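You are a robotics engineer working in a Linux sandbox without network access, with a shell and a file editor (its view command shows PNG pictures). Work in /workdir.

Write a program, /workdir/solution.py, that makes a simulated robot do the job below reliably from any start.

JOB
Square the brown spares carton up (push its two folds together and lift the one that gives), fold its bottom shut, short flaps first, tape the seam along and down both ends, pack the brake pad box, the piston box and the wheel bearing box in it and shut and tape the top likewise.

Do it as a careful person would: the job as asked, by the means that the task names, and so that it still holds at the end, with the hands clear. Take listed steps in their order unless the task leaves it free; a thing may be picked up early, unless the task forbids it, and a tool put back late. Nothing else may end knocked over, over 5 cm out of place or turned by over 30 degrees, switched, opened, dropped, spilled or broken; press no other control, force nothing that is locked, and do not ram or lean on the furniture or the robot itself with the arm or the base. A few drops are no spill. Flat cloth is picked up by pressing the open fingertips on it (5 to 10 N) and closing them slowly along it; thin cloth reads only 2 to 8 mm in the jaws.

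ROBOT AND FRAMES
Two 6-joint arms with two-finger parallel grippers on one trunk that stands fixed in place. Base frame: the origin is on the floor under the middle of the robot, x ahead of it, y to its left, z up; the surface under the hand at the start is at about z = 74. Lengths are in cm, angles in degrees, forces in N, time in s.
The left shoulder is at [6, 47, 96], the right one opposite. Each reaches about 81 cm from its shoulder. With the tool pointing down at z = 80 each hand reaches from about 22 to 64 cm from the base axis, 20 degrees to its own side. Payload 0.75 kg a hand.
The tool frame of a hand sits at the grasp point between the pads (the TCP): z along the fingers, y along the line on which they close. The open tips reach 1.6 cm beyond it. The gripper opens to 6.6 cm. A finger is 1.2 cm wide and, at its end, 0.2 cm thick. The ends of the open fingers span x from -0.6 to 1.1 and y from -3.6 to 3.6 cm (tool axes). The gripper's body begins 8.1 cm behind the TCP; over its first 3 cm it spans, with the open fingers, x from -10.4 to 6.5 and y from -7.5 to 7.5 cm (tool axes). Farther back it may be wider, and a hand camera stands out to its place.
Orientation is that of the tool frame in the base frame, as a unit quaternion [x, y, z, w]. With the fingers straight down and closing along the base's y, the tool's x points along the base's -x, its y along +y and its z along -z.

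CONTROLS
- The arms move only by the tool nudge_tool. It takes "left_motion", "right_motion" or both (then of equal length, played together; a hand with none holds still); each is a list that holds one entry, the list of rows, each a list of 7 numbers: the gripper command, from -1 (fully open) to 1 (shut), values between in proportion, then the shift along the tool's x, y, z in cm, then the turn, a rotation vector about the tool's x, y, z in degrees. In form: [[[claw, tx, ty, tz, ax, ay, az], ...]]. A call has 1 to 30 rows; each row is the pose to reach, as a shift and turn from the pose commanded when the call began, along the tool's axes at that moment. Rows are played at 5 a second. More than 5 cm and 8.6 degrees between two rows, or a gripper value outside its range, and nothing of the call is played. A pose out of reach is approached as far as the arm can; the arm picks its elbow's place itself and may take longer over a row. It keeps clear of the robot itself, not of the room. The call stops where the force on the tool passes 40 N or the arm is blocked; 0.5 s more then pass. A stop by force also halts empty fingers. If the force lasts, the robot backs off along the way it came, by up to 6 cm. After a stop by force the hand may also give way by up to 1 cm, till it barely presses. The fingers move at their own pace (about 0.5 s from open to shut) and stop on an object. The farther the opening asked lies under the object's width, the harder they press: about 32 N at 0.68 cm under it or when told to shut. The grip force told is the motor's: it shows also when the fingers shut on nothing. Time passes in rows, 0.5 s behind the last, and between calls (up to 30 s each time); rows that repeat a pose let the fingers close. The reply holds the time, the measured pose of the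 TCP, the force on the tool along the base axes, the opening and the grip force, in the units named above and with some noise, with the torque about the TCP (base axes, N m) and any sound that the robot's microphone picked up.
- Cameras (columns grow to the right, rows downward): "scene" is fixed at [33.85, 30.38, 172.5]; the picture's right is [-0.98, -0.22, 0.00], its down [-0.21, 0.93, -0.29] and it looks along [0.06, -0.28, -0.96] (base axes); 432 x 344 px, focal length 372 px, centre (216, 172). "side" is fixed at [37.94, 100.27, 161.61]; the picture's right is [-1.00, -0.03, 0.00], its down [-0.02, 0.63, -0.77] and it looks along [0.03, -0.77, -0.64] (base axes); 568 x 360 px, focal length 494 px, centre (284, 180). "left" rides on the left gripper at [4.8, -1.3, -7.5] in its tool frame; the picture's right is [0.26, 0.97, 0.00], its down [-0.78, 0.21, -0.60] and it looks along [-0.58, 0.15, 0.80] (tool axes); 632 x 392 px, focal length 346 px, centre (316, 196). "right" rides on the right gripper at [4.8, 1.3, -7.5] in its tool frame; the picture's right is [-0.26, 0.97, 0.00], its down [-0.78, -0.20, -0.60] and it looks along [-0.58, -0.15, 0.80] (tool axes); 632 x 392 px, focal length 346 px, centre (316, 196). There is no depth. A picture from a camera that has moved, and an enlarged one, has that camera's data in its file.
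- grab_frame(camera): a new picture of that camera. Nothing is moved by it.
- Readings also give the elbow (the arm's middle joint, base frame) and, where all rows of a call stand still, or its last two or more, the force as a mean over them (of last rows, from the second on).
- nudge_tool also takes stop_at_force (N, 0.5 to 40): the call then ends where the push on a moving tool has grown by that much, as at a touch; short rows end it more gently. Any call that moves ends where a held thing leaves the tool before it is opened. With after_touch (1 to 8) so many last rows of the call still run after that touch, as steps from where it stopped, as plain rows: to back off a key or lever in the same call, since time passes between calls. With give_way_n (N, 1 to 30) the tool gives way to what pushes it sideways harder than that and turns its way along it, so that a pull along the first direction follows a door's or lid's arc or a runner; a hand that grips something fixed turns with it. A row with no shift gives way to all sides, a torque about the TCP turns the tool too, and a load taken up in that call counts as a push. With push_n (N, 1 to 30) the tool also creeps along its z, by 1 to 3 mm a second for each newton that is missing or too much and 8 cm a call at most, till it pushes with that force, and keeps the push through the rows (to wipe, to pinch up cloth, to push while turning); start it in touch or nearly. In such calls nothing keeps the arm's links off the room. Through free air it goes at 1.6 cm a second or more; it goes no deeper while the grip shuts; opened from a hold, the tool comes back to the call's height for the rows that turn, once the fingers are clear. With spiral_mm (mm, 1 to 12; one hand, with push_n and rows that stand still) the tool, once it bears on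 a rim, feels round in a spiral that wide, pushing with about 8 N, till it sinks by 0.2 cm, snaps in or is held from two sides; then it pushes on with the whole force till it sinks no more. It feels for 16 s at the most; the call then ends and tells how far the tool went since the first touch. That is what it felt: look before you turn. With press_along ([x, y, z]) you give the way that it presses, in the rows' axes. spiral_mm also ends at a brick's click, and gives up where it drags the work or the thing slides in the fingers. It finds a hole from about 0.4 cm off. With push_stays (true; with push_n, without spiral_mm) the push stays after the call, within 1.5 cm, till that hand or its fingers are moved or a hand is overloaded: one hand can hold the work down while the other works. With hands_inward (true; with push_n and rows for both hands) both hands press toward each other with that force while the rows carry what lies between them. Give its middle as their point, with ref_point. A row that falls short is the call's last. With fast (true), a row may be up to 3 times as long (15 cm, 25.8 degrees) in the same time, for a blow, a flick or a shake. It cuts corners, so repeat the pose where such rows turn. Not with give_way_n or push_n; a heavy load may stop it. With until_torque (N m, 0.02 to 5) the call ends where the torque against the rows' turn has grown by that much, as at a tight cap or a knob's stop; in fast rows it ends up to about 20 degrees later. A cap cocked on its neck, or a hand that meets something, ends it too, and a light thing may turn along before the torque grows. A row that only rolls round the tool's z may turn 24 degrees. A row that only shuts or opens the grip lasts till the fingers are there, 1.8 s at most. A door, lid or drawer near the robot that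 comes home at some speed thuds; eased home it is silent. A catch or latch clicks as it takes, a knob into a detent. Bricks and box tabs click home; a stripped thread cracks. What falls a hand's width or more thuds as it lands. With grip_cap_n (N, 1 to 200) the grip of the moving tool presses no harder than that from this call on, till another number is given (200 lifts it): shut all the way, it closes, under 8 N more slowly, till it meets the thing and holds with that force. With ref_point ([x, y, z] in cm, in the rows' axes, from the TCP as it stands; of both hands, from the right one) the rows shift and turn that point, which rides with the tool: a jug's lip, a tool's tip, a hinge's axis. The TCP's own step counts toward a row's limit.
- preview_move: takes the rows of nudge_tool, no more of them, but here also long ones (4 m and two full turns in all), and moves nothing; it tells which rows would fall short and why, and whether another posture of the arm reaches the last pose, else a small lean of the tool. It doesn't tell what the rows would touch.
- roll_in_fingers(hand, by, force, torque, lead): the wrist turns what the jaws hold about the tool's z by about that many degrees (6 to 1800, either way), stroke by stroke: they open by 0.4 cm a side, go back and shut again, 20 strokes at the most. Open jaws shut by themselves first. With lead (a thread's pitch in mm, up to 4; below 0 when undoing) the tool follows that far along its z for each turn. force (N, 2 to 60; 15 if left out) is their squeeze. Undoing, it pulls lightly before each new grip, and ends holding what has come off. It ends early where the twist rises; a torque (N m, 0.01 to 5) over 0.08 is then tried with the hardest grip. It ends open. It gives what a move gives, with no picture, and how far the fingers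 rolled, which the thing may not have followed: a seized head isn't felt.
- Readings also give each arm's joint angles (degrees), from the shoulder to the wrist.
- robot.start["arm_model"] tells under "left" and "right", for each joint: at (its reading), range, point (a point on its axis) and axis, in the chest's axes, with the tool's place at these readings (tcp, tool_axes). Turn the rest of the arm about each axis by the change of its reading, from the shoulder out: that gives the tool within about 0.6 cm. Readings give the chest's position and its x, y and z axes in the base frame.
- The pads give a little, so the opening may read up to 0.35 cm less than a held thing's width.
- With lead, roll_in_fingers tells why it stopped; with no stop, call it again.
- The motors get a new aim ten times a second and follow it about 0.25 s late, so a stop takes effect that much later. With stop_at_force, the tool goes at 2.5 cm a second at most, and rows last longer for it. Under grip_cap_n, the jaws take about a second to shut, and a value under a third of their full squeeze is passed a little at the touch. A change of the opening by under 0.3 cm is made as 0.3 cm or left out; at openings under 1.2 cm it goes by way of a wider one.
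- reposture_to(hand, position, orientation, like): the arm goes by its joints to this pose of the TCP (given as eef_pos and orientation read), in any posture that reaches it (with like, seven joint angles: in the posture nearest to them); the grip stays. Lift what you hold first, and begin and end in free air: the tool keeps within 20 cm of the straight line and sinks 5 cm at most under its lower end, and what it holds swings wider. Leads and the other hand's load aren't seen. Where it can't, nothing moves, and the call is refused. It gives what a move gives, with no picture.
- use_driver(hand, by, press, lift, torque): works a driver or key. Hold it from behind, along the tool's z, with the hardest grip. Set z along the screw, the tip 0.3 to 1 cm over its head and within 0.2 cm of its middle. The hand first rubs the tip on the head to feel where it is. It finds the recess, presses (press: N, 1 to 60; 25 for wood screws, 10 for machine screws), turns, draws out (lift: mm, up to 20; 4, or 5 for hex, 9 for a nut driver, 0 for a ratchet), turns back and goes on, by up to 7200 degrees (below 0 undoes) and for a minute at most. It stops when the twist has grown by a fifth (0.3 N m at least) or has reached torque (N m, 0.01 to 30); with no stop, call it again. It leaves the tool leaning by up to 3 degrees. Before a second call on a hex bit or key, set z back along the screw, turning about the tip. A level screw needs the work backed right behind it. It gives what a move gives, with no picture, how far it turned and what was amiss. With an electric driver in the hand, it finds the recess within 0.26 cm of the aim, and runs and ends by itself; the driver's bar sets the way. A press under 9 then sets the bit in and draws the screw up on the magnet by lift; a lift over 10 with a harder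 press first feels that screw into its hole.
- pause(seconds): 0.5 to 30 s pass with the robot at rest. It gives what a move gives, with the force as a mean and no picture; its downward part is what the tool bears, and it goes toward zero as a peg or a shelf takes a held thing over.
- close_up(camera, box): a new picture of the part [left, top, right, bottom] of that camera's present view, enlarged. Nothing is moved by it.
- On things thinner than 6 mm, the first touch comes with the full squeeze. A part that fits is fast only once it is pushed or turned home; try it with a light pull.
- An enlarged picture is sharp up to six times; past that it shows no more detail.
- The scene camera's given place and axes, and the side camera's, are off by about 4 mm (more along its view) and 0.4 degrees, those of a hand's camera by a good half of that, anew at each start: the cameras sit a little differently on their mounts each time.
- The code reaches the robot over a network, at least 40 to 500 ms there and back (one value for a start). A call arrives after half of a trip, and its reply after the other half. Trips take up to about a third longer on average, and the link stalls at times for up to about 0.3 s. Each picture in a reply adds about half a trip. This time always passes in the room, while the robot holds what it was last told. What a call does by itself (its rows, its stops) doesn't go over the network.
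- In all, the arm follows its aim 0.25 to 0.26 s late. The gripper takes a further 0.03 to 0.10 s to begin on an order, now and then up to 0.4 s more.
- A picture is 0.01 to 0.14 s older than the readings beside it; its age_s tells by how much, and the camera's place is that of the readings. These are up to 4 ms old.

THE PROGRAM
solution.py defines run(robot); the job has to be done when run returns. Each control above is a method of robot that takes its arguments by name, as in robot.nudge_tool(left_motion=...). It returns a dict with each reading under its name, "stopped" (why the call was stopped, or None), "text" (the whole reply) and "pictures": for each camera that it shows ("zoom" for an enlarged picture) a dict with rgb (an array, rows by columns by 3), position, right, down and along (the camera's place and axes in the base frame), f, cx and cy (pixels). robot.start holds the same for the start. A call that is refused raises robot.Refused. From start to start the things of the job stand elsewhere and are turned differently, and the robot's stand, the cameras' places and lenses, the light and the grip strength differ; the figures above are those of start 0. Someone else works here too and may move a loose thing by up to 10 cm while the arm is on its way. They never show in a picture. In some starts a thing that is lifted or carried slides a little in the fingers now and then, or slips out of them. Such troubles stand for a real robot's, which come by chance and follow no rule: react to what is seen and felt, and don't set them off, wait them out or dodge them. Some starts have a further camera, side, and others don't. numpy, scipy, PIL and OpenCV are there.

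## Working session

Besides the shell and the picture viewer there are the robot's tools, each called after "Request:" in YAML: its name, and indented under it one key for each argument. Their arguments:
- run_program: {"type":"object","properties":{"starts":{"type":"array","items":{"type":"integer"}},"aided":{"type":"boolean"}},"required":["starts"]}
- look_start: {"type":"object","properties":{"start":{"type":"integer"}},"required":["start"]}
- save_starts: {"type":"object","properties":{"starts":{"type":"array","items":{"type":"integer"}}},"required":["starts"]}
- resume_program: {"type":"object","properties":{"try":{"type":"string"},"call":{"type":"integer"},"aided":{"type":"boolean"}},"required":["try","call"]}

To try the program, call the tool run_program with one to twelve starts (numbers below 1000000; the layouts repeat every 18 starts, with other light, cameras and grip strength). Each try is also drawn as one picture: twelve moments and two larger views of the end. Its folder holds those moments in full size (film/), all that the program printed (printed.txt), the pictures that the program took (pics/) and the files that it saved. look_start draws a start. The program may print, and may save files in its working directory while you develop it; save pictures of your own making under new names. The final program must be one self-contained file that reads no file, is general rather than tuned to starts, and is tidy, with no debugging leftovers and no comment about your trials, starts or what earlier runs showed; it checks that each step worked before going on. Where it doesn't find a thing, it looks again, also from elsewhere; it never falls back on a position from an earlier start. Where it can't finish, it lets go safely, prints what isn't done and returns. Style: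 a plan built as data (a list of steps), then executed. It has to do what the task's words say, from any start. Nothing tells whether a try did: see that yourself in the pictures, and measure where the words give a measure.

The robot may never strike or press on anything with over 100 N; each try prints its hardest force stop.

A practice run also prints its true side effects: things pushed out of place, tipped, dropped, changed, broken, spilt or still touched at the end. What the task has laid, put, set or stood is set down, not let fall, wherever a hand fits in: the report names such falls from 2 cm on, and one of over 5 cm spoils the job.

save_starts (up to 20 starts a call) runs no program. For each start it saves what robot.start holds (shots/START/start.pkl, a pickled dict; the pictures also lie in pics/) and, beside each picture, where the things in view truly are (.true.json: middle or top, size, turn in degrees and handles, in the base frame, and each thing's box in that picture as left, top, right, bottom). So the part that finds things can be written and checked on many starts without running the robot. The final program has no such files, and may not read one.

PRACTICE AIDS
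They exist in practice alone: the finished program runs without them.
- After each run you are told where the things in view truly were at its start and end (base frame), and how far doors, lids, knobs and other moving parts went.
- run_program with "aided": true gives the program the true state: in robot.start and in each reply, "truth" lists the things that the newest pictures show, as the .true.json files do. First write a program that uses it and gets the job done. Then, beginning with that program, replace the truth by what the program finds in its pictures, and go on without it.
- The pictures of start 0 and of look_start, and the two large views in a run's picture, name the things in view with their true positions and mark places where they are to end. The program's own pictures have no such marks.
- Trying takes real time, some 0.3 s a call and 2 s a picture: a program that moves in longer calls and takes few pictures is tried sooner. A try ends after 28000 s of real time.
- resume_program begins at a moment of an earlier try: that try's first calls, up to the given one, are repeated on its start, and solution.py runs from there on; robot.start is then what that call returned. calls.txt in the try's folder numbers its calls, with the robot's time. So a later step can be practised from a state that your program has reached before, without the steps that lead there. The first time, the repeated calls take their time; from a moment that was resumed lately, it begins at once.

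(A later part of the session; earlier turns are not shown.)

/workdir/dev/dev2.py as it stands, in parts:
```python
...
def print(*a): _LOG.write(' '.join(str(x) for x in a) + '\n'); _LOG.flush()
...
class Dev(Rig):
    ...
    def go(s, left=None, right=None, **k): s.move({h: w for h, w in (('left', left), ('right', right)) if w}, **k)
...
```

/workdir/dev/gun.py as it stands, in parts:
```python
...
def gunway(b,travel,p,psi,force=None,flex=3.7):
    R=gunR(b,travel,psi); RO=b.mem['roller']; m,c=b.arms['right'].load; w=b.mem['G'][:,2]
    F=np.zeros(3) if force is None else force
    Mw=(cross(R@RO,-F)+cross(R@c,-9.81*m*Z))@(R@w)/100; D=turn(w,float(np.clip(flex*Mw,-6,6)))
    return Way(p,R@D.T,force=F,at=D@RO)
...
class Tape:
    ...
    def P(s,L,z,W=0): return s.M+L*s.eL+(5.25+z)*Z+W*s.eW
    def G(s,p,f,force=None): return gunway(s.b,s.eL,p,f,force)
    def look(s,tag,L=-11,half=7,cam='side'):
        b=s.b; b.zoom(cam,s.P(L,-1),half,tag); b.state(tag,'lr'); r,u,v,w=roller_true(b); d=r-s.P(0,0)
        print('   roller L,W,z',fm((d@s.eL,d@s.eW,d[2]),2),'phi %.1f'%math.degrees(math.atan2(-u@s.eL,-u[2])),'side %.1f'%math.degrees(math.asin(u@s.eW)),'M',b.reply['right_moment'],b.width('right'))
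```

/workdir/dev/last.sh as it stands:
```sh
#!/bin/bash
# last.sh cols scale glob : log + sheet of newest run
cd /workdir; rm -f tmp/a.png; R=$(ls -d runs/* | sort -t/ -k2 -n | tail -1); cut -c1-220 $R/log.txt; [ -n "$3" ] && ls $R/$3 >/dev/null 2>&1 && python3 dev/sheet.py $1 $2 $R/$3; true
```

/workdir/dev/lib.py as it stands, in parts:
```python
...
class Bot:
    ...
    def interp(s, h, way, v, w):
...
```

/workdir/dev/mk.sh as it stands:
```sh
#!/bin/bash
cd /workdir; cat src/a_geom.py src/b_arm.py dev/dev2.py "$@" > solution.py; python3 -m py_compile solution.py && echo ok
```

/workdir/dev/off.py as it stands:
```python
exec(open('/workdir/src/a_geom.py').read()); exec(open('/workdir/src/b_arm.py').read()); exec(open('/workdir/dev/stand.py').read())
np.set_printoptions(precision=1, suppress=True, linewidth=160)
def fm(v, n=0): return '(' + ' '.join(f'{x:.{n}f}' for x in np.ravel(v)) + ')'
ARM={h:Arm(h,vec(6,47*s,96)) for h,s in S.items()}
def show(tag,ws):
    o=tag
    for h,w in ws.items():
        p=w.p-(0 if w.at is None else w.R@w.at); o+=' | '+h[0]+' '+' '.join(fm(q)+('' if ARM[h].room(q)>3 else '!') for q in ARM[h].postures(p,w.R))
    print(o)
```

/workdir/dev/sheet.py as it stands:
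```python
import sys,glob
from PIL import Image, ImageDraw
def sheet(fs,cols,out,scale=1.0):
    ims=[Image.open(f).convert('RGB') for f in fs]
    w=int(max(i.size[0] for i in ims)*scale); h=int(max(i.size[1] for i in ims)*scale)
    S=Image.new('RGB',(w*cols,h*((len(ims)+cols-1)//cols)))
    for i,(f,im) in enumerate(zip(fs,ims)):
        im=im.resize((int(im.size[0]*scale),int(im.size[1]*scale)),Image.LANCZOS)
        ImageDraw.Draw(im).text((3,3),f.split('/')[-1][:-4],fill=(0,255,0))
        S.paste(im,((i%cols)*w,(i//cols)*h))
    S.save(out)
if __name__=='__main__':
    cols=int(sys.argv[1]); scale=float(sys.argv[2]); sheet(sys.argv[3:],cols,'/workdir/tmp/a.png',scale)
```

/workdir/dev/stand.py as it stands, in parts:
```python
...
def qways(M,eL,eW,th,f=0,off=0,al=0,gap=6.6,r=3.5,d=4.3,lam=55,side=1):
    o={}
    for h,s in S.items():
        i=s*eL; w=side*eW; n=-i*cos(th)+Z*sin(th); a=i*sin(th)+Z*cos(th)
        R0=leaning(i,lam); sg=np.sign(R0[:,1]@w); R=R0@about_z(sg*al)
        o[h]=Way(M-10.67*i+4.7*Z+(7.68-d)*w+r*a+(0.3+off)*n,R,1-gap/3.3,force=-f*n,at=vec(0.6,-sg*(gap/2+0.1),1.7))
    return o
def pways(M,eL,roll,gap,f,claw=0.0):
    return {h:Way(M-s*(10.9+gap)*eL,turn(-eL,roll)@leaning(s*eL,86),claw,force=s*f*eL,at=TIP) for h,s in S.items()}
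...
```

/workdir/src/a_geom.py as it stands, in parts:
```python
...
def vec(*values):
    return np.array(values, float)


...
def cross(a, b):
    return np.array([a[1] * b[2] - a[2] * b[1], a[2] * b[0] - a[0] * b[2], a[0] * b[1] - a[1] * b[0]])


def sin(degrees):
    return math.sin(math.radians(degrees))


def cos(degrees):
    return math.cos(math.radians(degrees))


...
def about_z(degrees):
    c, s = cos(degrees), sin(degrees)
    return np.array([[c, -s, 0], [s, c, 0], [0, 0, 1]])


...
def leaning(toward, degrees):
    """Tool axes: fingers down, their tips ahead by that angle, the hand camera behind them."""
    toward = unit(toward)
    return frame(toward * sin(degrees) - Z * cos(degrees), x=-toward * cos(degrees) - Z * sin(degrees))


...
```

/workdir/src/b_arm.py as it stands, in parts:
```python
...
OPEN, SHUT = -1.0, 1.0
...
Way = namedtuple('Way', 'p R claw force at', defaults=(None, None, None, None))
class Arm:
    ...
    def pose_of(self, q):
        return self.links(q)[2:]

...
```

```bash
cd /workdir && dev/last.sh 4 0.7 '[bc]?*.png'
```

```text
resumed 236.3 236.3
[239.8]  C(31.6 -12.4 86.6) y-98 t90 W(90.0) b(90 90 90 90) t(0 0 2 -1) |l(39.5 -12.7 91.7) e(0.2 -0.0 -0.2) F(-1 3 18)
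[251.2] c0 C(31.6 -12.4 86.6) y-98 t90 W(90.0) b(90 90 90 90) t(0 0 2 -1) |l(39.5 -12.7 91.6) e(0.2 -0.0 -0.3) F(1 0 19) |r(40.4 -0.5 88.5) e(-0.0 0.2 0.2) F(-6 -8 -10)
   roller L,W,z (-13.32 0.07 -3.35) phi 19.1 side 1.0 M [-0.16, 0.04, 0.02] 2.18
[254.6] c1_01.5 C(31.6 -12.4 86.6) y-98 t90 W(90.0) b(90 90 90 90) t(0 0 2 -1) |l(39.5 -12.7 91.6) e(0.2 -0.0 -0.3) F(0 0 18) |r(40.0 -1.8 88.6) e(-0.2 -0.1 0.2) F(4 7 -3)
   roller L,W,z (-11.84 -0.20 -3.42) phi 18.2 side 0.4 M [0.27, 0.01, -0.02] 2.18
[257.3] c1_0003 C(31.7 -12.4 86.6) y-98 t90 W(90.0) b(90 90 90 90) t(0 0 2 -1) |l(39.5 -12.7 91.6) e(0.2 -0.0 -0.3) F(0 0 18) |r(40.3 -1.5 88.7) e(0.1 0.1 0.3) F(-6 -5 -10)
   roller L,W,z (-11.97 -0.01 -3.42) phi 18.2 side 0.5 M [0.72, -0.06, 0.1] 2.18
[260.1] c1_04.5 C(31.7 -12.4 86.6) y-98 t90 W(90.0) b(90 90 90 90) t(0 0 1 -1) |l(39.5 -12.7 91.6) e(0.2 -0.0 -0.3) F(0 0 19) |r(40.4 -1.9 88.6) e(0.2 -0.3 0.2) F(-3 -1 -7)
   roller L,W,z (-12.00 -0.08 -3.47) phi 19.0 side -0.3 M [0.66, -0.09, 0.09] 2.22
[262.9] c1_0006 C(31.7 -12.4 86.6) y-98 t90 W(90.0) b(90 90 90 90) t(0 0 1 0) |l(39.5 -12.7 91.6) e(0.2 -0.0 -0.3) F(0 0 18) |r(40.6 -2.4 88.4) e(0.3 -0.8 0.1) F(-5 -3 -9)
   roller L,W,z (-11.82 0.00 -3.67) phi 19.0 side -0.3 M [0.8, -0.13, 0.08] 2.26
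   >> 265.8 ['heard=rip']
[265.8] c1_0008 C(31.7 -12.5 86.6) y-98 t90 W(90.0) b(90 90 90 90) t(0 0 1 0) |l(39.5 -12.7 91.6) e(0.2 -0.0 -0.3) F(0 0 18) |r(40.5 -2.1 88.5) e(0.2 -0.5 0.1) F(0 5 -4)
   roller L,W,z (-11.92 -0.03 -3.66) phi 19.0 side -0.4 M [1.47, -0.06, 0.09] 2.3
[268.1] c1_0010 C(31.6 -13.1 86.6) y-98 t90 W(90.0) b(90 90 90 90) t(0 0 1 0) |l(39.5 -12.7 91.6) e(0.2 -0.0 -0.3) F(0 0 18) |r(40.5 -2.9 88.1) e(0.2 -1.2 -0.2) F(-2 3 -6)
   roller L,W,z (-11.30 0.08 -3.92) phi 18.1 side -0.4 M [1.3, -0.14, 0.02] 2.3
[271.1] c2 C(31.6 -13.1 86.6) y-98 t90 W(90.0) b(90 90 90 90) t(0 0 1 0) |l(39.5 -12.7 91.6) e(0.2 -0.0 -0.3) F(0 0 18) |r(41.0 -3.0 89.7) e(0.7 -1.4 -0.2) F(7 12 1)
   roller L,W,z (-11.28 0.58 -2.42) phi 20.7 side -0.0 M [0.32, 0.01, -0.01] 2.26
TROUBLE the right arm cannot reach [40. -2. 91.] , line 514, 
```

View /workdir/tmp/a.png

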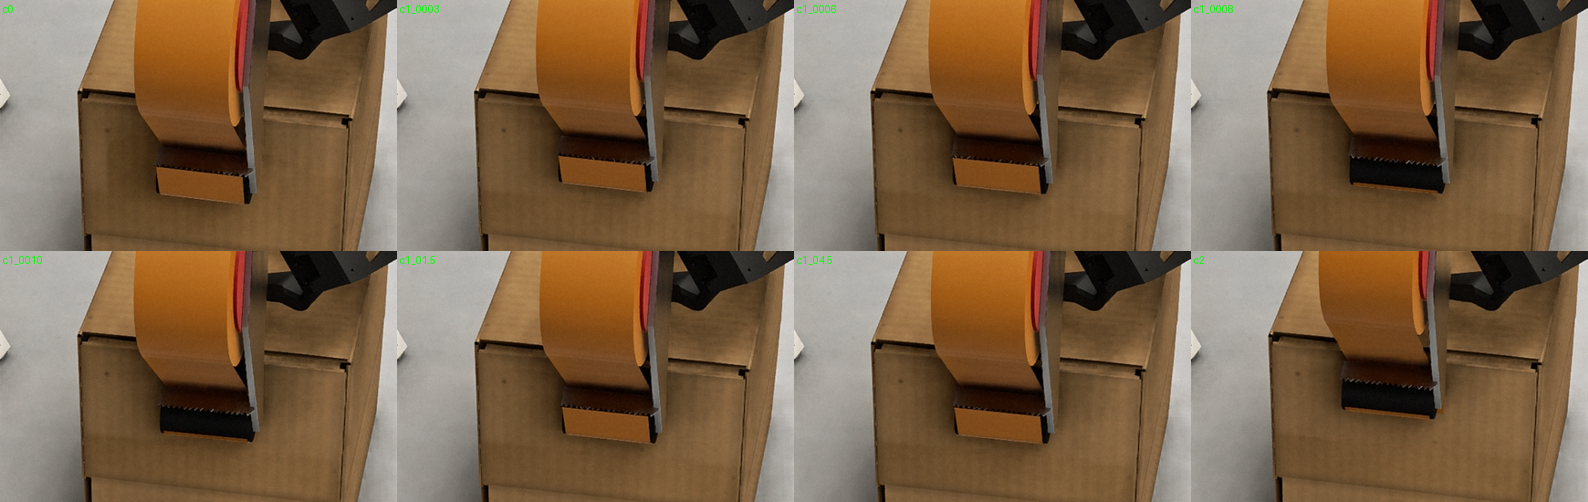

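```bash
cd /workdir
tail -2 runs/068_start0/calls.txt; cat > dev/e43.py <<'EOF'
FROM='068_start0'
def main(b):
    T=Tape(b); P,G,look,eL,eW=T.P,T.G,T.look,T.eL,T.eW; W=-0.5
    b.go(right=[G(P(-11.85,-0.7,W),26,7*eL)],speed=0.4); look('a0')
    b.go(right=[G(P(-11.85,0.2,W),26,4*eL),G(P(-11.6,1.1,W),26,3*eL)],speed=0.3); look('a1')
    b.go(right=[G(P(-9,1,W),24,2*eL-3*Z)],speed=0.3); look('a2')
    b.go(right=[G(P(-9,1,W),22,2*eL-9*Z)],speed=0.3,hold=2); look('a3')
    l=b.arms['left']; p,R=l.pose_of(l.aim); at=vec(0.8,0,1.7); tip=p+R@at
    b.go(left=[Way(tip,R,at=at),Way(tip+1.2*Z,R,at=at)],speed=0.5); look('a4')
    b.go(left=[Way(tip+1.2*Z-6.5*eW,R,at=at),Way(tip-6.5*eW,R,force=-10*Z,at=at)],speed=1); look('a5')
    b.go(right=[G(P(-3,1,W),22,2*eL-9*Z)],speed=0.5); look('a6',-8)
    b.go(right=[G(P(4,1,W),25,2*eL-9*Z)],speed=0.5); look('a7',-6,10)
EOF
dev/mk.sh dev/gun.py dev/stand.py dev/e43.py
```

```text
139 271.1 s nudge_tool
140 271.4 s close_up
ok
```

Request:
resume_program:
  try: "068_start0"
  call: 139
  aided: true

```text
start 0: the program ran to its end; ended at 303 s after 17 calls; force stops 0; side effects: spares gun is still touched; picture: runs/069_start0/film.png
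truly, at the start (base frame, cm): brown spares carton middle [44.7, -6.8, 74.2], turned -95.0 degrees; brake pad box middle [35.7, 30.8, 75.5], turned -66.0 degrees; brown spares carton inside top [40.2, -6.5, 81.8], turned -95.0 degrees; piston box middle [56.8, 17.9, 76.6], turned -100.0 degrees; wheel bearing box middle [49.8, 30.1, 75.4], turned -20.0 degrees; brown spares carton left bottom flap middle [36.5, -3.1, 74.8], turned to 0.0 degrees (shut 90.0, open 0.0); brown spares carton front bottom flap middle [35.8, -6.1, 74.2], turned to 0.0 degrees (shut 90.0, open 0.0); brown spares carton left wall middle [44.9, -3.8, 74.8], turned to 2.0 degrees (shut 90.0, open 0.0); brown spares carton back bottom flap middle [34.5, -21.0, 75.1], turned to 0.0 degrees (shut 90.0, open 0.0); brown spares carton back wall middle [43.3, -21.8, 75.1], turned to 178.0 degrees (shut 90.0, open 0.0); brown spares carton left top flap middle [53.4, -4.6, 74.8], turned to 0.0 degrees (shut 90.0, open 0.0); brown spares carton front top flap middle [53.5, -7.6, 74.2], turned to 0.0 degrees (shut 90.0, open 0.0); brown spares carton back top flap middle [52.2, -22.6, 75.1], turned to 0.0 degrees (shut 90.0, open 0.0); leaflet middle [71.5, -12.5, 87.3], turned -109.0 degrees
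truly, at the end (base frame, cm): brown spares carton middle [29.4, -31.8, 86.6], turned -98.0 degrees; brake pad box middle [35.7, 30.8, 75.5], turned -66.0 degrees; brown spares carton inside top [37.0, -32.8, 91.1], turned -98.0 degrees; piston box middle [56.8, 17.9, 76.6], turned -100.0 degrees; wheel bearing box middle [49.8, 30.1, 75.4], turned -20.0 degrees; red tape gun middle [38.4, -20.5, 104.8], turned 87.0 degrees; brown spares carton left wall middle [38.5, -22.2, 86.6], turned to 89.9 degrees (shut 90.0, open 0.0); brown spares carton left bottom flap middle [37.9, -26.0, 91.3], turned to 89.7 degrees (shut 90.0, open 0.0); brown spares carton left top flap middle [38.5, -22.2, 78.2], turned to 0.0 degrees (shut 90.0, open 0.0); brown spares carton front bottom flap middle [33.2, -32.3, 91.7], turned to 89.9 degrees (shut 90.0, open 0.0); brown spares carton back bottom flap middle [40.8, -33.4, 91.7], turned to 89.9 degrees (shut 90.0, open 0.0); brown spares carton front top flap middle [29.4, -31.8, 77.8], turned to 0.7 degrees (shut 90.0, open 0.0); brown spares carton back wall middle [44.6, -33.9, 86.6], turned to 90.1 degrees (shut 90.0, open 0.0); brown spares carton right bottom flap middle [36.0, -39.6, 91.3], turned to 89.7 degrees (shut 90.0, open 0.0); brown spares carton back top flap middle [44.6, -33.9, 77.8], turned to -0.3 degrees (shut 90.0, open 0.0); brown spares carton right wall middle [35.5, -43.4, 86.6], turned to 89.9 degrees (shut 90.0, open 0.0)
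truly, parts that move: brown spares carton left bottom flap turns from 90 (shut) to 0 (open) degrees: 0 at the start, 0 to 90 on the way, 89.7 at the end; brown spares carton front bottom flap turns from 90 (shut) to 0 (open) degrees: 0 at the start, 0 to 90.3 on the way, 89.9 at the end; brown spares carton left wall turns from 90 (shut) to 0 (open) degrees: 2 at the start, 2 to 90 on the way, 89.9 at the end; brown spares carton back bottom flap turns from 90 (shut) to 0 (open) degrees: 0 at the start, 0 to 90.3 on the way, 89.9 at the end; brown spares carton back wall turns from 90 (shut) to 0 (open) degrees: 178 at the start, 90 to 178 on the way, 90.1 at the end; brown spares carton left top flap turns from 90 (shut) to 0 (open) degrees: 0 at the start, 0 to 0 on the way, 0 at the end; brown spares carton front top flap turns from 90 (shut) to 0 (open) degrees: 0 at the start, 0 to 1.7 on the way, 0.7 at the end; brown spares carton back top flap turns from 90 (shut) to 0 (open) degrees: 0 at the start, -1 to 0 on the way, -0.3 at the end
```

```bash
cd /workdir && dev/last.sh 4 0.7 'a*.png'
```

```text
resumed 271.1 271.1
   >> 274.7 ['heard=rip']
[274.7] a0 C(31.6 -13.1 86.6) y-98 t90 W(90.0) b(90 90 90 90) t(0 0 1 0) |l(39.5 -12.6 91.7) e(0.2 0.0 -0.2) F(0 -1 18) |r(40.8 -3.1 91.1) e(0.4 -0.7 -0.1) F(8 12 0)
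   roller L,W,z (-12.16 0.15 -0.82) phi 27.7 side -0.3 M [0.72, -0.09, -0.03] 2.26
[279.4] a1 C(31.6 -13.1 86.6) y-98 t90 W(90.0) b(90 90 90 90) t(0 0 1 0) |l(39.5 -12.6 91.6) e(0.2 0.0 -0.3) F(0 0 19) |r(41.0 -3.5 93.1) e(0.7 -0.9 0.2) F(5 6 -1)
   roller L,W,z (-10.70 0.66 0.80) phi 24.8 side 0.8 M [-0.31, 0.06, -0.04] 2.18
   >> 283.4 ['heard=rip']
[283.4] a2 C(31.6 -13.1 86.6) y-98 t90 W(90.0) b(90 90 90 90) t(0 0 2 -1) |l(38.8 -13.0 91.6) e(-0.5 -0.4 -0.3) F(-1 0 17) |r(39.9 -4.7 93.0) e(-0.0 0.5 0.2) F(8 9 2)
   roller L,W,z (-10.40 0.24 0.92) phi 26.5 side 1.2 M [0.83, -0.2, -0.11] 2.18
[286.8] a3 C(31.6 -13.1 86.6) y-98 t90 W(90.0) b(90 90 90 90) t(0 0 1 -1) |l(38.8 -13.0 91.6) e(-0.5 -0.4 -0.3) F(-1 1 18) |r(39.5 -4.9 92.2) e(-0.5 0.3 -0.7) F(-3 -1 -1)
   roller L,W,z (-11.37 -0.10 0.41) phi 26.5 side 0.6 M [1.07, -0.16, -0.02] 2.3
[289.2] a4 C(31.4 -14.7 86.6) y-99 t90 W(90.0) b(90 90 90 90) t(0 0 1 0) |l(38.3 -13.2 92.3) e(-1.0 -0.6 -0.8) F(0 -5 -6) |r(39.5 -5.4 91.7) e(-0.5 -0.2 -1.2) F(-1 2 -1)
   roller L,W,z (-10.40 -0.09 -0.36) phi 24.2 side 0.2 M [0.39, -0.03, -0.08] 2.26
[292.6] a5 C(31.1 -17.9 86.6) y-98 t90 W(90.0) b(90 90 90 90) t(0 0 1 0) |l(32.9 -11.7 91.5) e(0.1 0.1 -0.4) F(1 -3 15) |r(40.1 -6.2 91.4) e(0.1 -1.0 -1.5) F(0 2 -2)
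   roller L,W,z (-7.25 0.19 -1.26) phi 17.6 side -0.2 M [0.04, -0.07, -0.02] 2.18
   >> 296.9 ['heard=rip, snap']
[296.9] a6 C(30.2 -25.8 86.6) y-96 t90 W(89.9) b(90 90 90 90) t(0 0 1 0) |l(32.4 -11.2 88.8) e(-0.4 0.6 -3.1) F(0 -1 1) |r(38.9 -12.7 90.4) e(-0.2 -1.6 -2.5) F(6 5 1)
   roller L,W,z (-0.16 -0.12 -2.59) phi 15.3 side -1.3 M [-0.35, 0.13, -0.02] 2.18
[301.9] a7 C(29.4 -31.8 86.6) y-98 t90 W(89.9) b(90 90 90 90) t(0 0 1 0) |l(32.4 -11.1 88.7) e(-0.4 0.6 -3.2) F(0 0 2) |r(37.8 -19.5 90.7) e(-0.3 -1.4 -2.1) F(5 4 -1)
   roller L,W,z (6.82 -0.38 -2.41) phi 18.3 side -1.6 M [-0.33, 0.09, 0.01] 2.18
```

View /workdir/tmp/a.png

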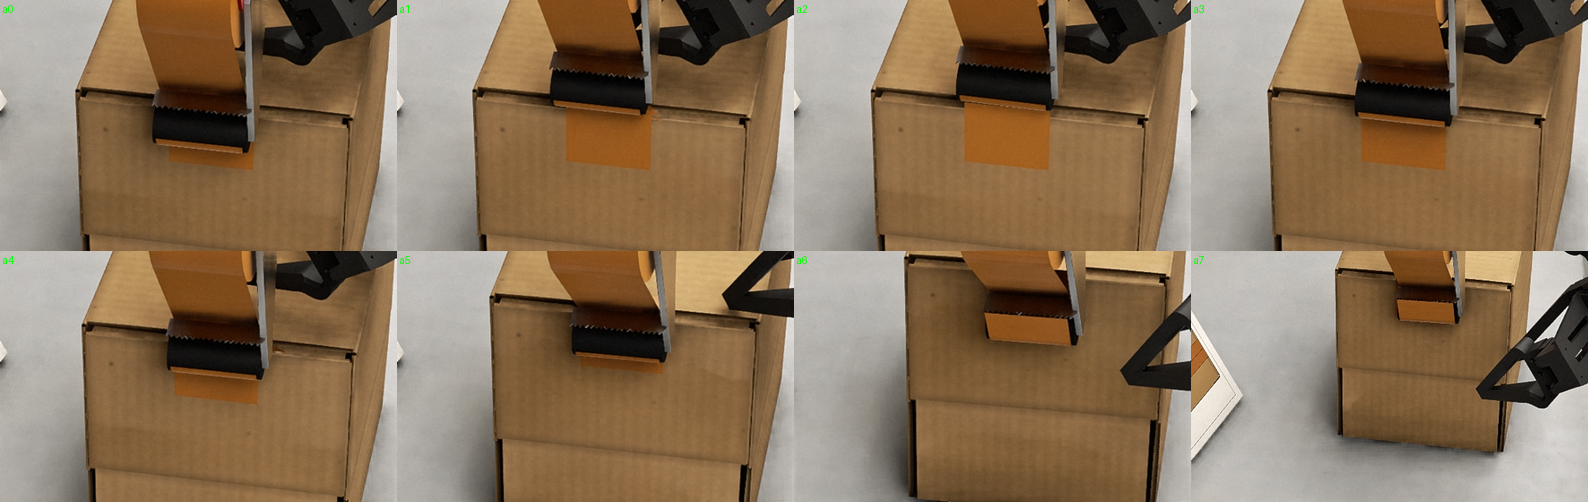

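```bash
cd /workdir
cat > tmp/t1.py <<'EOF'
exec(open('dev/off.py').read())
def dist(h,w):
    a=ARM[h]; p=w.p-(0 if w.at is None else w.R@w.at); return np.linalg.norm(p-20*w.R[:,2]-a.shoulder)
def gw(p,eL,phi,piv):
    u0=vec(-cos(piv),0,sin(piv)); G=np.column_stack([u0,Y,cross(u0,Y)]); RO=vec(.3,0,.6)+23.75*u0-3.55*Y
    u=-(Z*cos(phi)+eL*sin(phi)); v=-eL*cos(phi)+Z*sin(phi)
    return Way(p,np.column_stack([u,v,cross(u,v)])@G.T,at=RO)
for x in (40,45):
 for y in (-10,-13,-16):
  for g in (0,15,25):
    M=vec(x,y,91.85); eL=about_z(-g)@-Y; eW=cross(Z,eL)
    r=[[dist('right',gw(M+L*eL+z*Z,eL,f,piv)) for L,z,f in ((-11.85,-4.5,17),(-11.85,-0.7,26),(-10,1,28))] for piv in (98,115)]
    R=leaning(eL*sin(25)+eW*cos(25),55); sg=np.sign(R[:,1]@eL)
    l=[dist('left',Way(M-7.68*eW+7*eL+6.4*(eW*sin(th)+Z*cos(th)),R,at=vec(.8,sg*3.4,1.7))) for th in (30,90)]
    P=pways(M-5.3*Z,eL,90,3,0); Q=qways(M-5.3*Z,eL,eW,0,r=5.5)
    print(x,y,g,'right',fm(r[0],1),fm(r[1],1),'left',fm(l,1),'press',fm([dist(h,P[h]) for h in P],1),fm([(P[h].p-21.7*P[h].R[:,2])[0] for h in P]))
EOF
python3 tmp/t1.py
```

```text
40 -10 0 right (61.1 58.2 57.1) (57.7 54.7 53.5) left (57.6 57.4) press (43.0 37.3) (42 42)
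40 -10 15 right (61.8 58.1 56.6) (59.6 55.8 54.3) left (53.7 54.3) press (51.6 28.5) (51 32)
40 -10 25 right (62.3 58.2 56.5) (60.9 56.8 55.1) left (51.6 52.7) press (57.7 23.2) (56 26)
40 -13 0 right (59.2 56.5 55.6) (55.7 52.9 51.9) left (60.4 60.2) press (44.6 37.3) (42 42)
40 -13 15 right (60.0 56.4 55.0) (57.6 54.0 52.5) left (56.4 57.0) press (53.0 28.4) (51 32)
40 -13 25 right (60.4 56.5 54.9) (58.8 54.9 53.3) left (54.3 55.4) press (59.1 22.9) (56 26)
40 -16 0 right (57.4 55.0 54.3) (53.8 51.2 50.4) left (63.2 63.0) press (46.3 37.5) (42 42)
40 -16 15 right (58.2 54.8 53.6) (55.6 52.2 50.9) left (59.2 59.8) press (54.6 28.6) (51 32)
40 -16 25 right (58.6 54.9 53.4) (56.8 53.1 51.5) left (57.0 58.2) press (60.6 23.0) (56 26)
45 -10 0 right (63.8 61.0 60.0) (60.1 57.2 56.1) left (59.1 59.2) press (47.3 42.1) (47 47)
45 -10 15 right (64.6 60.8 59.3) (62.0 58.2 56.6) left (55.4 56.3) press (56.1 33.2) (56 37)
45 -10 25 right (65.1 60.9 59.2) (63.3 59.2 57.4) left (53.6 54.9) press (62.2 27.8) (61 31)
45 -13 0 right (62.0 59.4 58.6) (58.2 55.5 54.5) left (61.8 61.9) press (48.7 42.1) (47 47)
45 -13 15 right (62.8 59.2 57.9) (60.0 56.4 55.0) left (58.1 59.0) press (57.4 33.1) (56 37)
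45 -13 25 right (63.3 59.3 57.6) (61.3 57.3 55.6) left (56.2 57.5) press (63.5 27.5) (61 31)
45 -16 0 right (60.3 58.0 57.3) (56.3 53.9 53.1) left (64.6 64.7) press (50.3 42.3) (47 47)
45 -16 15 right (61.1 57.7 56.5) (58.1 54.8 53.4) left (60.8 61.6) press (58.8 33.3) (56 37)
45 -16 25 right (61.5 57.7 56.2) (59.4 55.6 54.0) left (58.9 60.2) press (64.9 27.6) (61 31)
```

```bash
cd /workdir && ls runs/005_start14/pics runs/004_start14/pics runs/065_start0/pics runs/059_start0/pics; cat runs/005_start14/solution.py | tail -22; cat runs/065_start0/pics/*right*.json | head -30
```

```text
runs/004_start14/pics:
000_left.json
000_left.png
000_right.json
000_right.png
000_scene.json
000_scene.png
000_side.json
000_side.png
003_right.json
003_right.png
006_right.json
006_right.png
009_right.json
009_right.png
013_right.json
013_right.png
016_right.json
016_right.png

runs/005_start14/pics:
000_left.json
000_left.png
000_right.json
000_right.png
000_scene.json
000_scene.png
000_side.json
000_side.png
003_right.json
003_right.png
004_zoom.json
004_zoom.png
007_right.json
007_right.png
009_right.json
009_right.png
013_right.json
013_right.png
014_zoom.json
014_zoom.png

runs/059_start0/pics:
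140_zoom.json
140_zoom.png
144_right.json
144_right.png
149_right.json
149_right.png
156_zoom.json
156_zoom.png

runs/065_start0/pics:
125_zoom.json
125_zoom.png
134_zoom.json
134_zoom.png
139_zoom.json
139_zoom.png
141_zoom.json
141_zoom.png
143_zoom.json
143_zoom.png
146_zoom.json
146_zoom.png
151_right.json
151_right.png
155_right.json
155_right.png
163_zoom.json
163_zoom.png
164_right.json
164_right.png
def look_pose(h, cam, target, down):
    Rc = frame(np.asarray(target, float) - cam, y=down); R = Rc @ CAM[h][1].T
    return np.asarray(cam, float) - R @ CAM[h][0], R
def zoom_on(b, cam, X, half, name=None, ref=None):
    p = ref or b.pic(cam); u, v = project(p, X); d = (np.asarray(X) - p['position']) @ p['along']; r = half * p['f'] / d
    H, W = p['rgb'].shape[:2]; rw = r * W / H
    return b.pic(cam, name, [max(0, u - rw), max(0, v - r), min(W, u + rw), min(H, v + r)])
def run(robot):
    b=Bot(robot)
    b.go(right=[([40,-50,104],DOWN)],hold=2)
    p,R=look_pose('right',[57.5,-55,96],[57.5,-55,74],[1,0,0]); print(p,R,ik('right',p,R))
    b.go(right=[(p,R)],hold=2); b.show(); print(joints(b.last,'right'))
    P=b.pic('right','g1'); zoom_on(b,'right',[57.5,-55,79],3.5,'g2',P)
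    p,R=look_pose('right',[46,-53,116],[46,-53,74],[1,0,0]); 
    b.go(right=[(p,R)],hold=2); b.show()
    P=b.pic('right','g3')
    p,R=look_pose('right',[45,-53,110],[45,-53,74],[0,1,0]); 
    b.go(right=[(p,R)],hold=2); b.show(); print(joints(b.last,'right'),ik('right',*b.pose('right')))
    P=b.pic('right','g4')
    p,R=look_pose('right',[56,-42,88],[57,-55,77],[0,-1,0]); 
    b.go(right=[(p+[0,0,8],R),(p,R)],hold=2); b.show(); print(joints(b.last,'right'),ik('right',*b.pose('right')))
    P=b.pic('right','g5'); zoom_on(b,'right',[57.5,-55,77],4,'g6',P)
{"position": [23.13, -53.51, 103.06], "right": [0.2262, 0.9703, 0.0855], "down": [0.3943, -0.1715, 0.9028], "along": [0.8907, -0.1706, -0.4214], "f": 346.3, "cx": 316.0, "cy": 196.0, "age_s": 0.048}{"position": [25.51, -57.43, 78.18], "right": [0.1164, 0.9673, 0.2257], "down": [0.0123, -0.2287, 0.9735], "along": [0.9932, -0.1106, -0.0385], "f": 346.3, "cx": 316.0, "cy": 196.0, "age_s": 0.041}{"position": [30.86, -58.41, 110.18], "right": [0.2201, 0.9709, 0.0952], "down": [0.3527, -0.1702, 0.9201], "along": [0.9095, -0.1688, -0.3799], "f": 346.3, "cx": 316.0, "cy": 196.0, "age_s": 0.04}
```

```bash
cd /workdir && cat > dev/rect.py <<'EOF'
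import json, numpy as np, cv2
def load(base):
    p=json.load(open(base+'.json')); p={k:(np.array(v) if isinstance(v,list) else v) for k,v in p.items()}; p['rgb']=cv2.imread(base+'.png')[:,:,::-1]; return p
def proj(p,P):
    d=P-p['position']; z=d@p['along']; return p['cx']+p['f']*(d@p['right'])/z, p['cy']+p['f']*(d@p['down'])/z
def rect(p,o,a,b,na,nb,s):
    A,B=np.meshgrid(np.arange(int(na*s))/s,np.arange(int(nb*s))/s); u,v=proj(p,np.asarray(o)+A[...,None]*a+B[...,None]*b)
    return cv2.remap(np.ascontiguousarray(p['rgb']),u.astype('f')-.5,v.astype('f')-.5,cv2.INTER_CUBIC)
EOF
python3 - <<'EOF'
exec(open('/workdir/dev/rect.py').read())
X,Y,Z=np.eye(3); out=[]
for n in ('007_right','009_right','003_right'):
    p=load('/workdir/runs/005_start14/pics/'+n)
    im=rect(p,[25,-44,74.3],X,-Y,40,20,30).copy()
    for k in range(0,41,2): cv2.line(im,(k*30,0),(k*30,8),(255,255,0),1); cv2.putText(im,str(25+k),(k*30,20),0,.35,(255,255,0))
    for k in range(0,21,2): cv2.line(im,(0,k*30),(8,k*30),(255,255,0),1); cv2.putText(im,str(-44-k),(10,k*30+4),0,.35,(255,255,0))
    out.append(im)
cv2.imwrite('/workdir/tmp/a.png',np.vstack(out[:2])[:,:,::-1])
EOF
```

```text
(no output)
```

View /workdir/tmp/a.png

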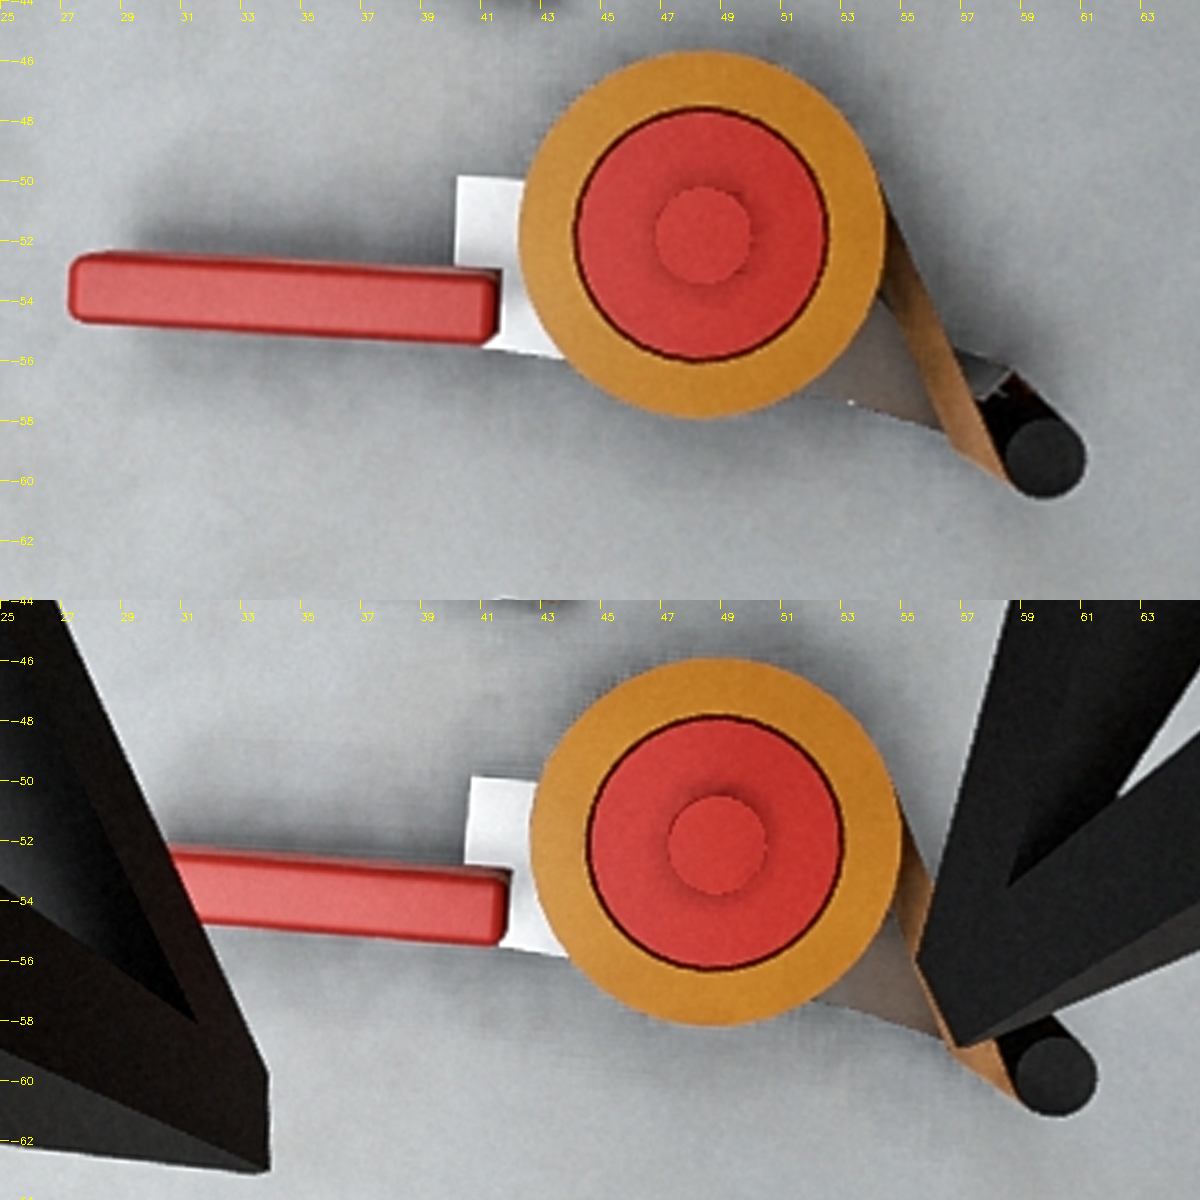

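```bash
cd /workdir
cat > dev/e44.py <<'EOF'
FROM='068_start0'
def main(b):
    T=Tape(b); P,G,look,eL,eW=T.P,T.G,T.look,T.eL,T.eW; W=-0.5
    b.go(right=[G(P(-11.85,-0.7,W),26,7*eL)],speed=0.4)
    b.go(right=[G(P(-11.85,0.2,W),26,4*eL),G(P(-11.6,1.1,W),26,3*eL)],speed=0.3)
    b.go(right=[G(P(-9,1,W),24,2*eL-2*Z)],speed=0.3); look('a0')
    l=b.arms['left']; p,R=l.pose_of(l.aim); at=vec(0.8,0,1.7); tip=p+R@at
    b.go(left=[Way(tip-0.7*eW,R,at=at),Way(tip+1.2*Z-1.5*eW,R,at=at)],speed=0.5); look('a1')
    b.go(left=[Way(tip+1.2*Z-6*eW+2*eL,R,at=at),Way(tip-6*eW+2*eL,R,force=-10*Z,at=at)],speed=1); look('a2')
    T=Tape(b); P,G,look,eL,eW=T.P,T.G,T.look,T.eL,T.eW
    b.go(right=[G(P(-7,1,W),24,2*eL-2*Z),G(P(-6,1,W),22,2*eL-8*Z)],speed=0.4); look('a3',-8)
    b.go(right=[G(P(0,1,W),22,2*eL-8*Z)],speed=0.5); look('a4',-6)
    b.go(right=[G(P(7,1,W),25,2*eL-8*Z)],speed=0.5); look('a5',-3,10)
EOF
dev/mk.sh dev/gun.py dev/stand.py dev/e44.py
```

```text
ok
```

Request:
resume_program:
  try: "068_start0"
  call: 139
  aided: true

```text
start 0: the program ran to its end; ended at 302 s after 16 calls; force stops 0; side effects: spares carton is still touched; spares carton front bottom is still touched; spares gun is still touched; picture: runs/070_start0/film.png
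truly, at the start (base frame, cm): brown spares carton middle [44.7, -6.8, 74.2], turned -95.0 degrees; brake pad box middle [35.7, 30.8, 75.5], turned -66.0 degrees; brown spares carton inside top [40.2, -6.5, 81.8], turned -95.0 degrees; piston box middle [56.8, 17.9, 76.6], turned -100.0 degrees; wheel bearing box middle [49.8, 30.1, 75.4], turned -20.0 degrees; brown spares carton left bottom flap middle [36.5, -3.1, 74.8], turned to 0.0 degrees (shut 90.0, open 0.0); brown spares carton front bottom flap middle [35.8, -6.1, 74.2], turned to 0.0 degrees (shut 90.0, open 0.0); brown spares carton left wall middle [44.9, -3.8, 74.8], turned to 2.0 degrees (shut 90.0, open 0.0); brown spares carton back bottom flap middle [34.5, -21.0, 75.1], turned to 0.0 degrees (shut 90.0, open 0.0); brown spares carton back wall middle [43.3, -21.8, 75.1], turned to 178.0 degrees (shut 90.0, open 0.0); brown spares carton left top flap middle [53.4, -4.6, 74.8], turned to 0.0 degrees (shut 90.0, open 0.0); brown spares carton front top flap middle [53.5, -7.6, 74.2], turned to 0.0 degrees (shut 90.0, open 0.0); brown spares carton back top flap middle [52.2, -22.6, 75.1], turned to 0.0 degrees (shut 90.0, open 0.0); leaflet middle [71.5, -12.5, 87.3], turned -109.0 degrees
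truly, at the end (base frame, cm): brown spares carton middle [31.8, -13.1, 86.6], turned -98.0 degrees; brake pad box middle [35.7, 30.8, 75.5], turned -66.0 degrees; brown spares carton inside top [39.4, -14.2, 91.1], turned -98.0 degrees; piston box middle [56.8, 17.9, 76.6], turned -100.0 degrees; wheel bearing box middle [49.8, 30.1, 75.4], turned -20.0 degrees; brown spares carton front bottom flap middle [35.6, -13.7, 91.8], turned to 89.2 degrees (shut 90.0, open 0.0); brown spares carton right bottom flap middle [38.4, -21.0, 91.3], turned to 89.6 degrees (shut 90.0, open 0.0); brown spares carton left bottom flap middle [40.4, -7.4, 91.3], turned to 89.6 degrees (shut 90.0, open 0.0); brown spares carton back bottom flap middle [43.2, -14.8, 91.8], turned to 89.1 degrees (shut 90.0, open 0.0); red tape gun middle [38.0, -21.7, 108.0], turned 81.0 degrees; brown spares carton right wall middle [37.8, -24.8, 86.6], turned to 90.0 degrees (shut 90.0, open 0.0); brown spares carton left wall middle [41.0, -3.7, 86.6], turned to 90.0 degrees (shut 90.0, open 0.0); brown spares carton front top flap middle [31.8, -13.1, 77.8], turned to -0.3 degrees (shut 90.0, open 0.0); brown spares carton back wall middle [47.0, -15.3, 86.6], turned to 90.0 degrees (shut 90.0, open 0.0); brown spares carton right top flap middle [37.8, -24.8, 78.2], turned to -0.0 degrees (shut 90.0, open 0.0); brown spares carton left top flap middle [41.0, -3.7, 78.2], turned to 0.0 degrees (shut 90.0, open 0.0)
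truly, parts that move: brown spares carton left bottom flap turns from 90 (shut) to 0 (open) degrees: 0 at the start, 0 to 90 on the way, 89.6 at the end; brown spares carton front bottom flap turns from 90 (shut) to 0 (open) degrees: 0 at the start, 0 to 90.3 on the way, 89.2 at the end; brown spares carton left wall turns from 90 (shut) to 0 (open) degrees: 2 at the start, 2 to 90 on the way, 90 at the end; brown spares carton back bottom flap turns from 90 (shut) to 0 (open) degrees: 0 at the start, 0 to 90.3 on the way, 89.1 at the end; brown spares carton back wall turns from 90 (shut) to 0 (open) degrees: 178 at the start, 90 to 178 on the way, 90 at the end; brown spares carton left top flap turns from 90 (shut) to 0 (open) degrees: 0 at the start, 0 to 0 on the way, 0 at the end; brown spares carton front top flap turns from 90 (shut) to 0 (open) degrees: 0 at the start, -0.3 to 1.3 on the way, -0.3 at the end; brown spares carton back top flap turns from 90 (shut) to 0 (open) degrees: 0 at the start, -0.7 to 0.9 on the way, 0.9 at the end
```

```bash
cd /workdir && dev/last.sh 3 0.7 'a*.png'
```

```text
resumed 271.1 271.1
   >> 274.7 ['heard=rip']
[281.7] a0 C(31.6 -13.1 86.6) y-98 t90 W(90.0) b(90 90 90 90) t(0 0 1 -1) |l(38.8 -13.0 91.6) e(-0.5 -0.4 -0.3) F(-1 -1 17) |r(39.8 -4.8 93.0) e(-0.2 0.4 0.2) F(6 8 -1)
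   roller L,W,z (-10.24 -0.05 0.96) phi 26.1 side 0.5 M [0.7, -0.3, -0.13] 2.18
   >> 284.5 ['heard=rip']
[284.5] a1 C(31.7 -13.1 86.6) y-98 t90 W(90.0) b(90 90 88 88) t(0 0 1 0) |l(37.6 -12.5 93.1) e(-0.2 -0.0 0.0) F(2 -8 -2) |r(39.8 -5.2 93.2) e(-0.2 -0.0 0.3) F(4 5 2)
   roller L,W,z (-10.26 -0.06 1.27) phi 27.0 side 0.6 M [0.47, 0.01, -0.02] 2.22
[287.5] a2 C(31.7 -13.1 86.6) y-98 t90 W(90.0) b(90 90 88 88) t(0 0 0 0) |l(33.0 -13.8 91.6) e(-0.0 0.0 -0.3) F(-1 -1 17) |r(40.0 -5.4 93.2) e(0.0 -0.2 0.4) F(3 5 2)
   roller L,W,z (-10.07 0.06 1.27) phi 27.0 side 0.5 M [0.31, 0.04, 0.06] 2.22
   >> 292.3 ['heard=rip']
[292.3] a3 C(31.8 -13.1 86.6) y-98 t90 W(90.0) b(90 90 89 89) t(0 0 0 1) |l(33.0 -13.8 91.6) e(-0.1 0.0 -0.3) F(0 -1 15) |r(39.7 -8.2 92.9) e(0.0 -0.1 0.1) F(-3 -2 3)
   roller L,W,z (-7.51 -0.03 0.99) phi 25.6 side 0.1 M [0.9, -0.19, 0.07] 2.26
   >> 296.2 ['heard=rip, rip']
[296.2] a4 C(31.8 -13.1 86.6) y-98 t90 W(90.0) b(90 90 89 89) t(0 0 0 1) |l(33.0 -13.8 91.5) e(-0.1 0.0 -0.4) F(0 -1 17) |r(38.8 -13.9 92.8) e(-0.0 0.2 -0.0) F(2 3 9)
   roller L,W,z (-1.97 -0.29 1.00) phi 26.4 side -0.0 M [0.71, -0.06, 0.05] 2.26
   >> 301.2 ['heard=rip, rip']
[301.2] a5 C(31.8 -13.1 86.6) y-98 t90 W(90.0) b(90 90 89 89) t(0 0 0 1) |l(33.0 -13.8 91.5) e(-0.1 0.0 -0.4) F(0 0 17) |r(37.8 -21.1 92.8) e(-0.0 -0.1 -0.0) F(3 4 9)
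   roller L,W,z (5.26 -0.19 1.07) phi 29.1 side 0.3 M [0.8, -0.13, 0.04] 2.26
```

View /workdir/tmp/a.png

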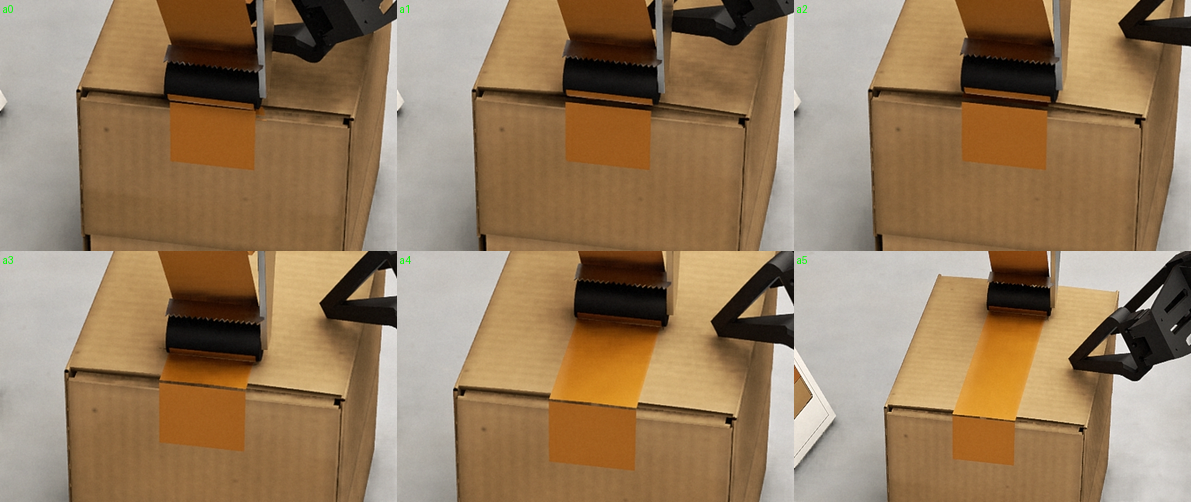

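```bash
cd /workdir
tail -2 runs/070_start0/calls.txt
python3 - <<'EOF'
s=open('dev/gun.py').read().replace("float(np.clip(flex*Mw,-6,6))","float(np.sign(Mw)*np.interp(abs(Mw),[0,.5,.9,1.3,2.5],[0,1.8,5.5,7,8]))")
open('dev/gun.py','w').write(s)
EOF
cat > dev/e45.py <<'EOF'
FROM='070_start0'
def main(b):
    T=Tape(b); P,G,look,eL,eW=T.P,T.G,T.look,T.eL,T.eW; W=-0.2
    l=b.arms['left']; p,R=l.pose_of(l.aim); at=vec(0.8,0,1.7); tip=p+R@at
    b.go(left=[Way(tip,R,at=at),Way(tip+1.2*Z,R,at=at),Way(P(-4,1.2,-0.5),R,at=at),Way(P(-4,0,-0.5),R,force=-14*Z,at=at)],speed=1)
    T=Tape(b); P,G,eL,eW=T.P,T.G,T.eL,T.eW
    look=lambda t: T.look(t,10,9,'scene')
    b.go(right=[G(P(9,1,W),32,4*eL-8*Z)],speed=0.4); look('a0')
    b.go(right=[G(P(10.85,1,W),36,4*eL-5*Z)],speed=0.3); look('a1')
    b.go(right=[G(P(11.55,0.7,W),38,2*eL-4*Z)],speed=0.3); look('a2')
    b.go(right=[G(P(11.85,-0.5,W),40,-2*eL-4*Z)],speed=0.3); look('a3')
    b.go(right=[G(P(11.85,-1.5,W),40,-6*eL-4*Z)],speed=0.3); look('a4')
    b.go(right=[G(P(11.85,-5.5,W),40,-6*eL-4*Z)],speed=0.4); look('a5')
    for f in (30,22,15):
        b.go(right=[G(P(11.85,-5.5,W),f,-5*eL-2*Z)],speed=0.8,spin=2); look(f'b{40-f}')
EOF
dev/mk.sh dev/gun.py dev/stand.py dev/e45.py
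```

```text
154 301.2 s nudge_tool
155 301.6 s close_up
ok
```

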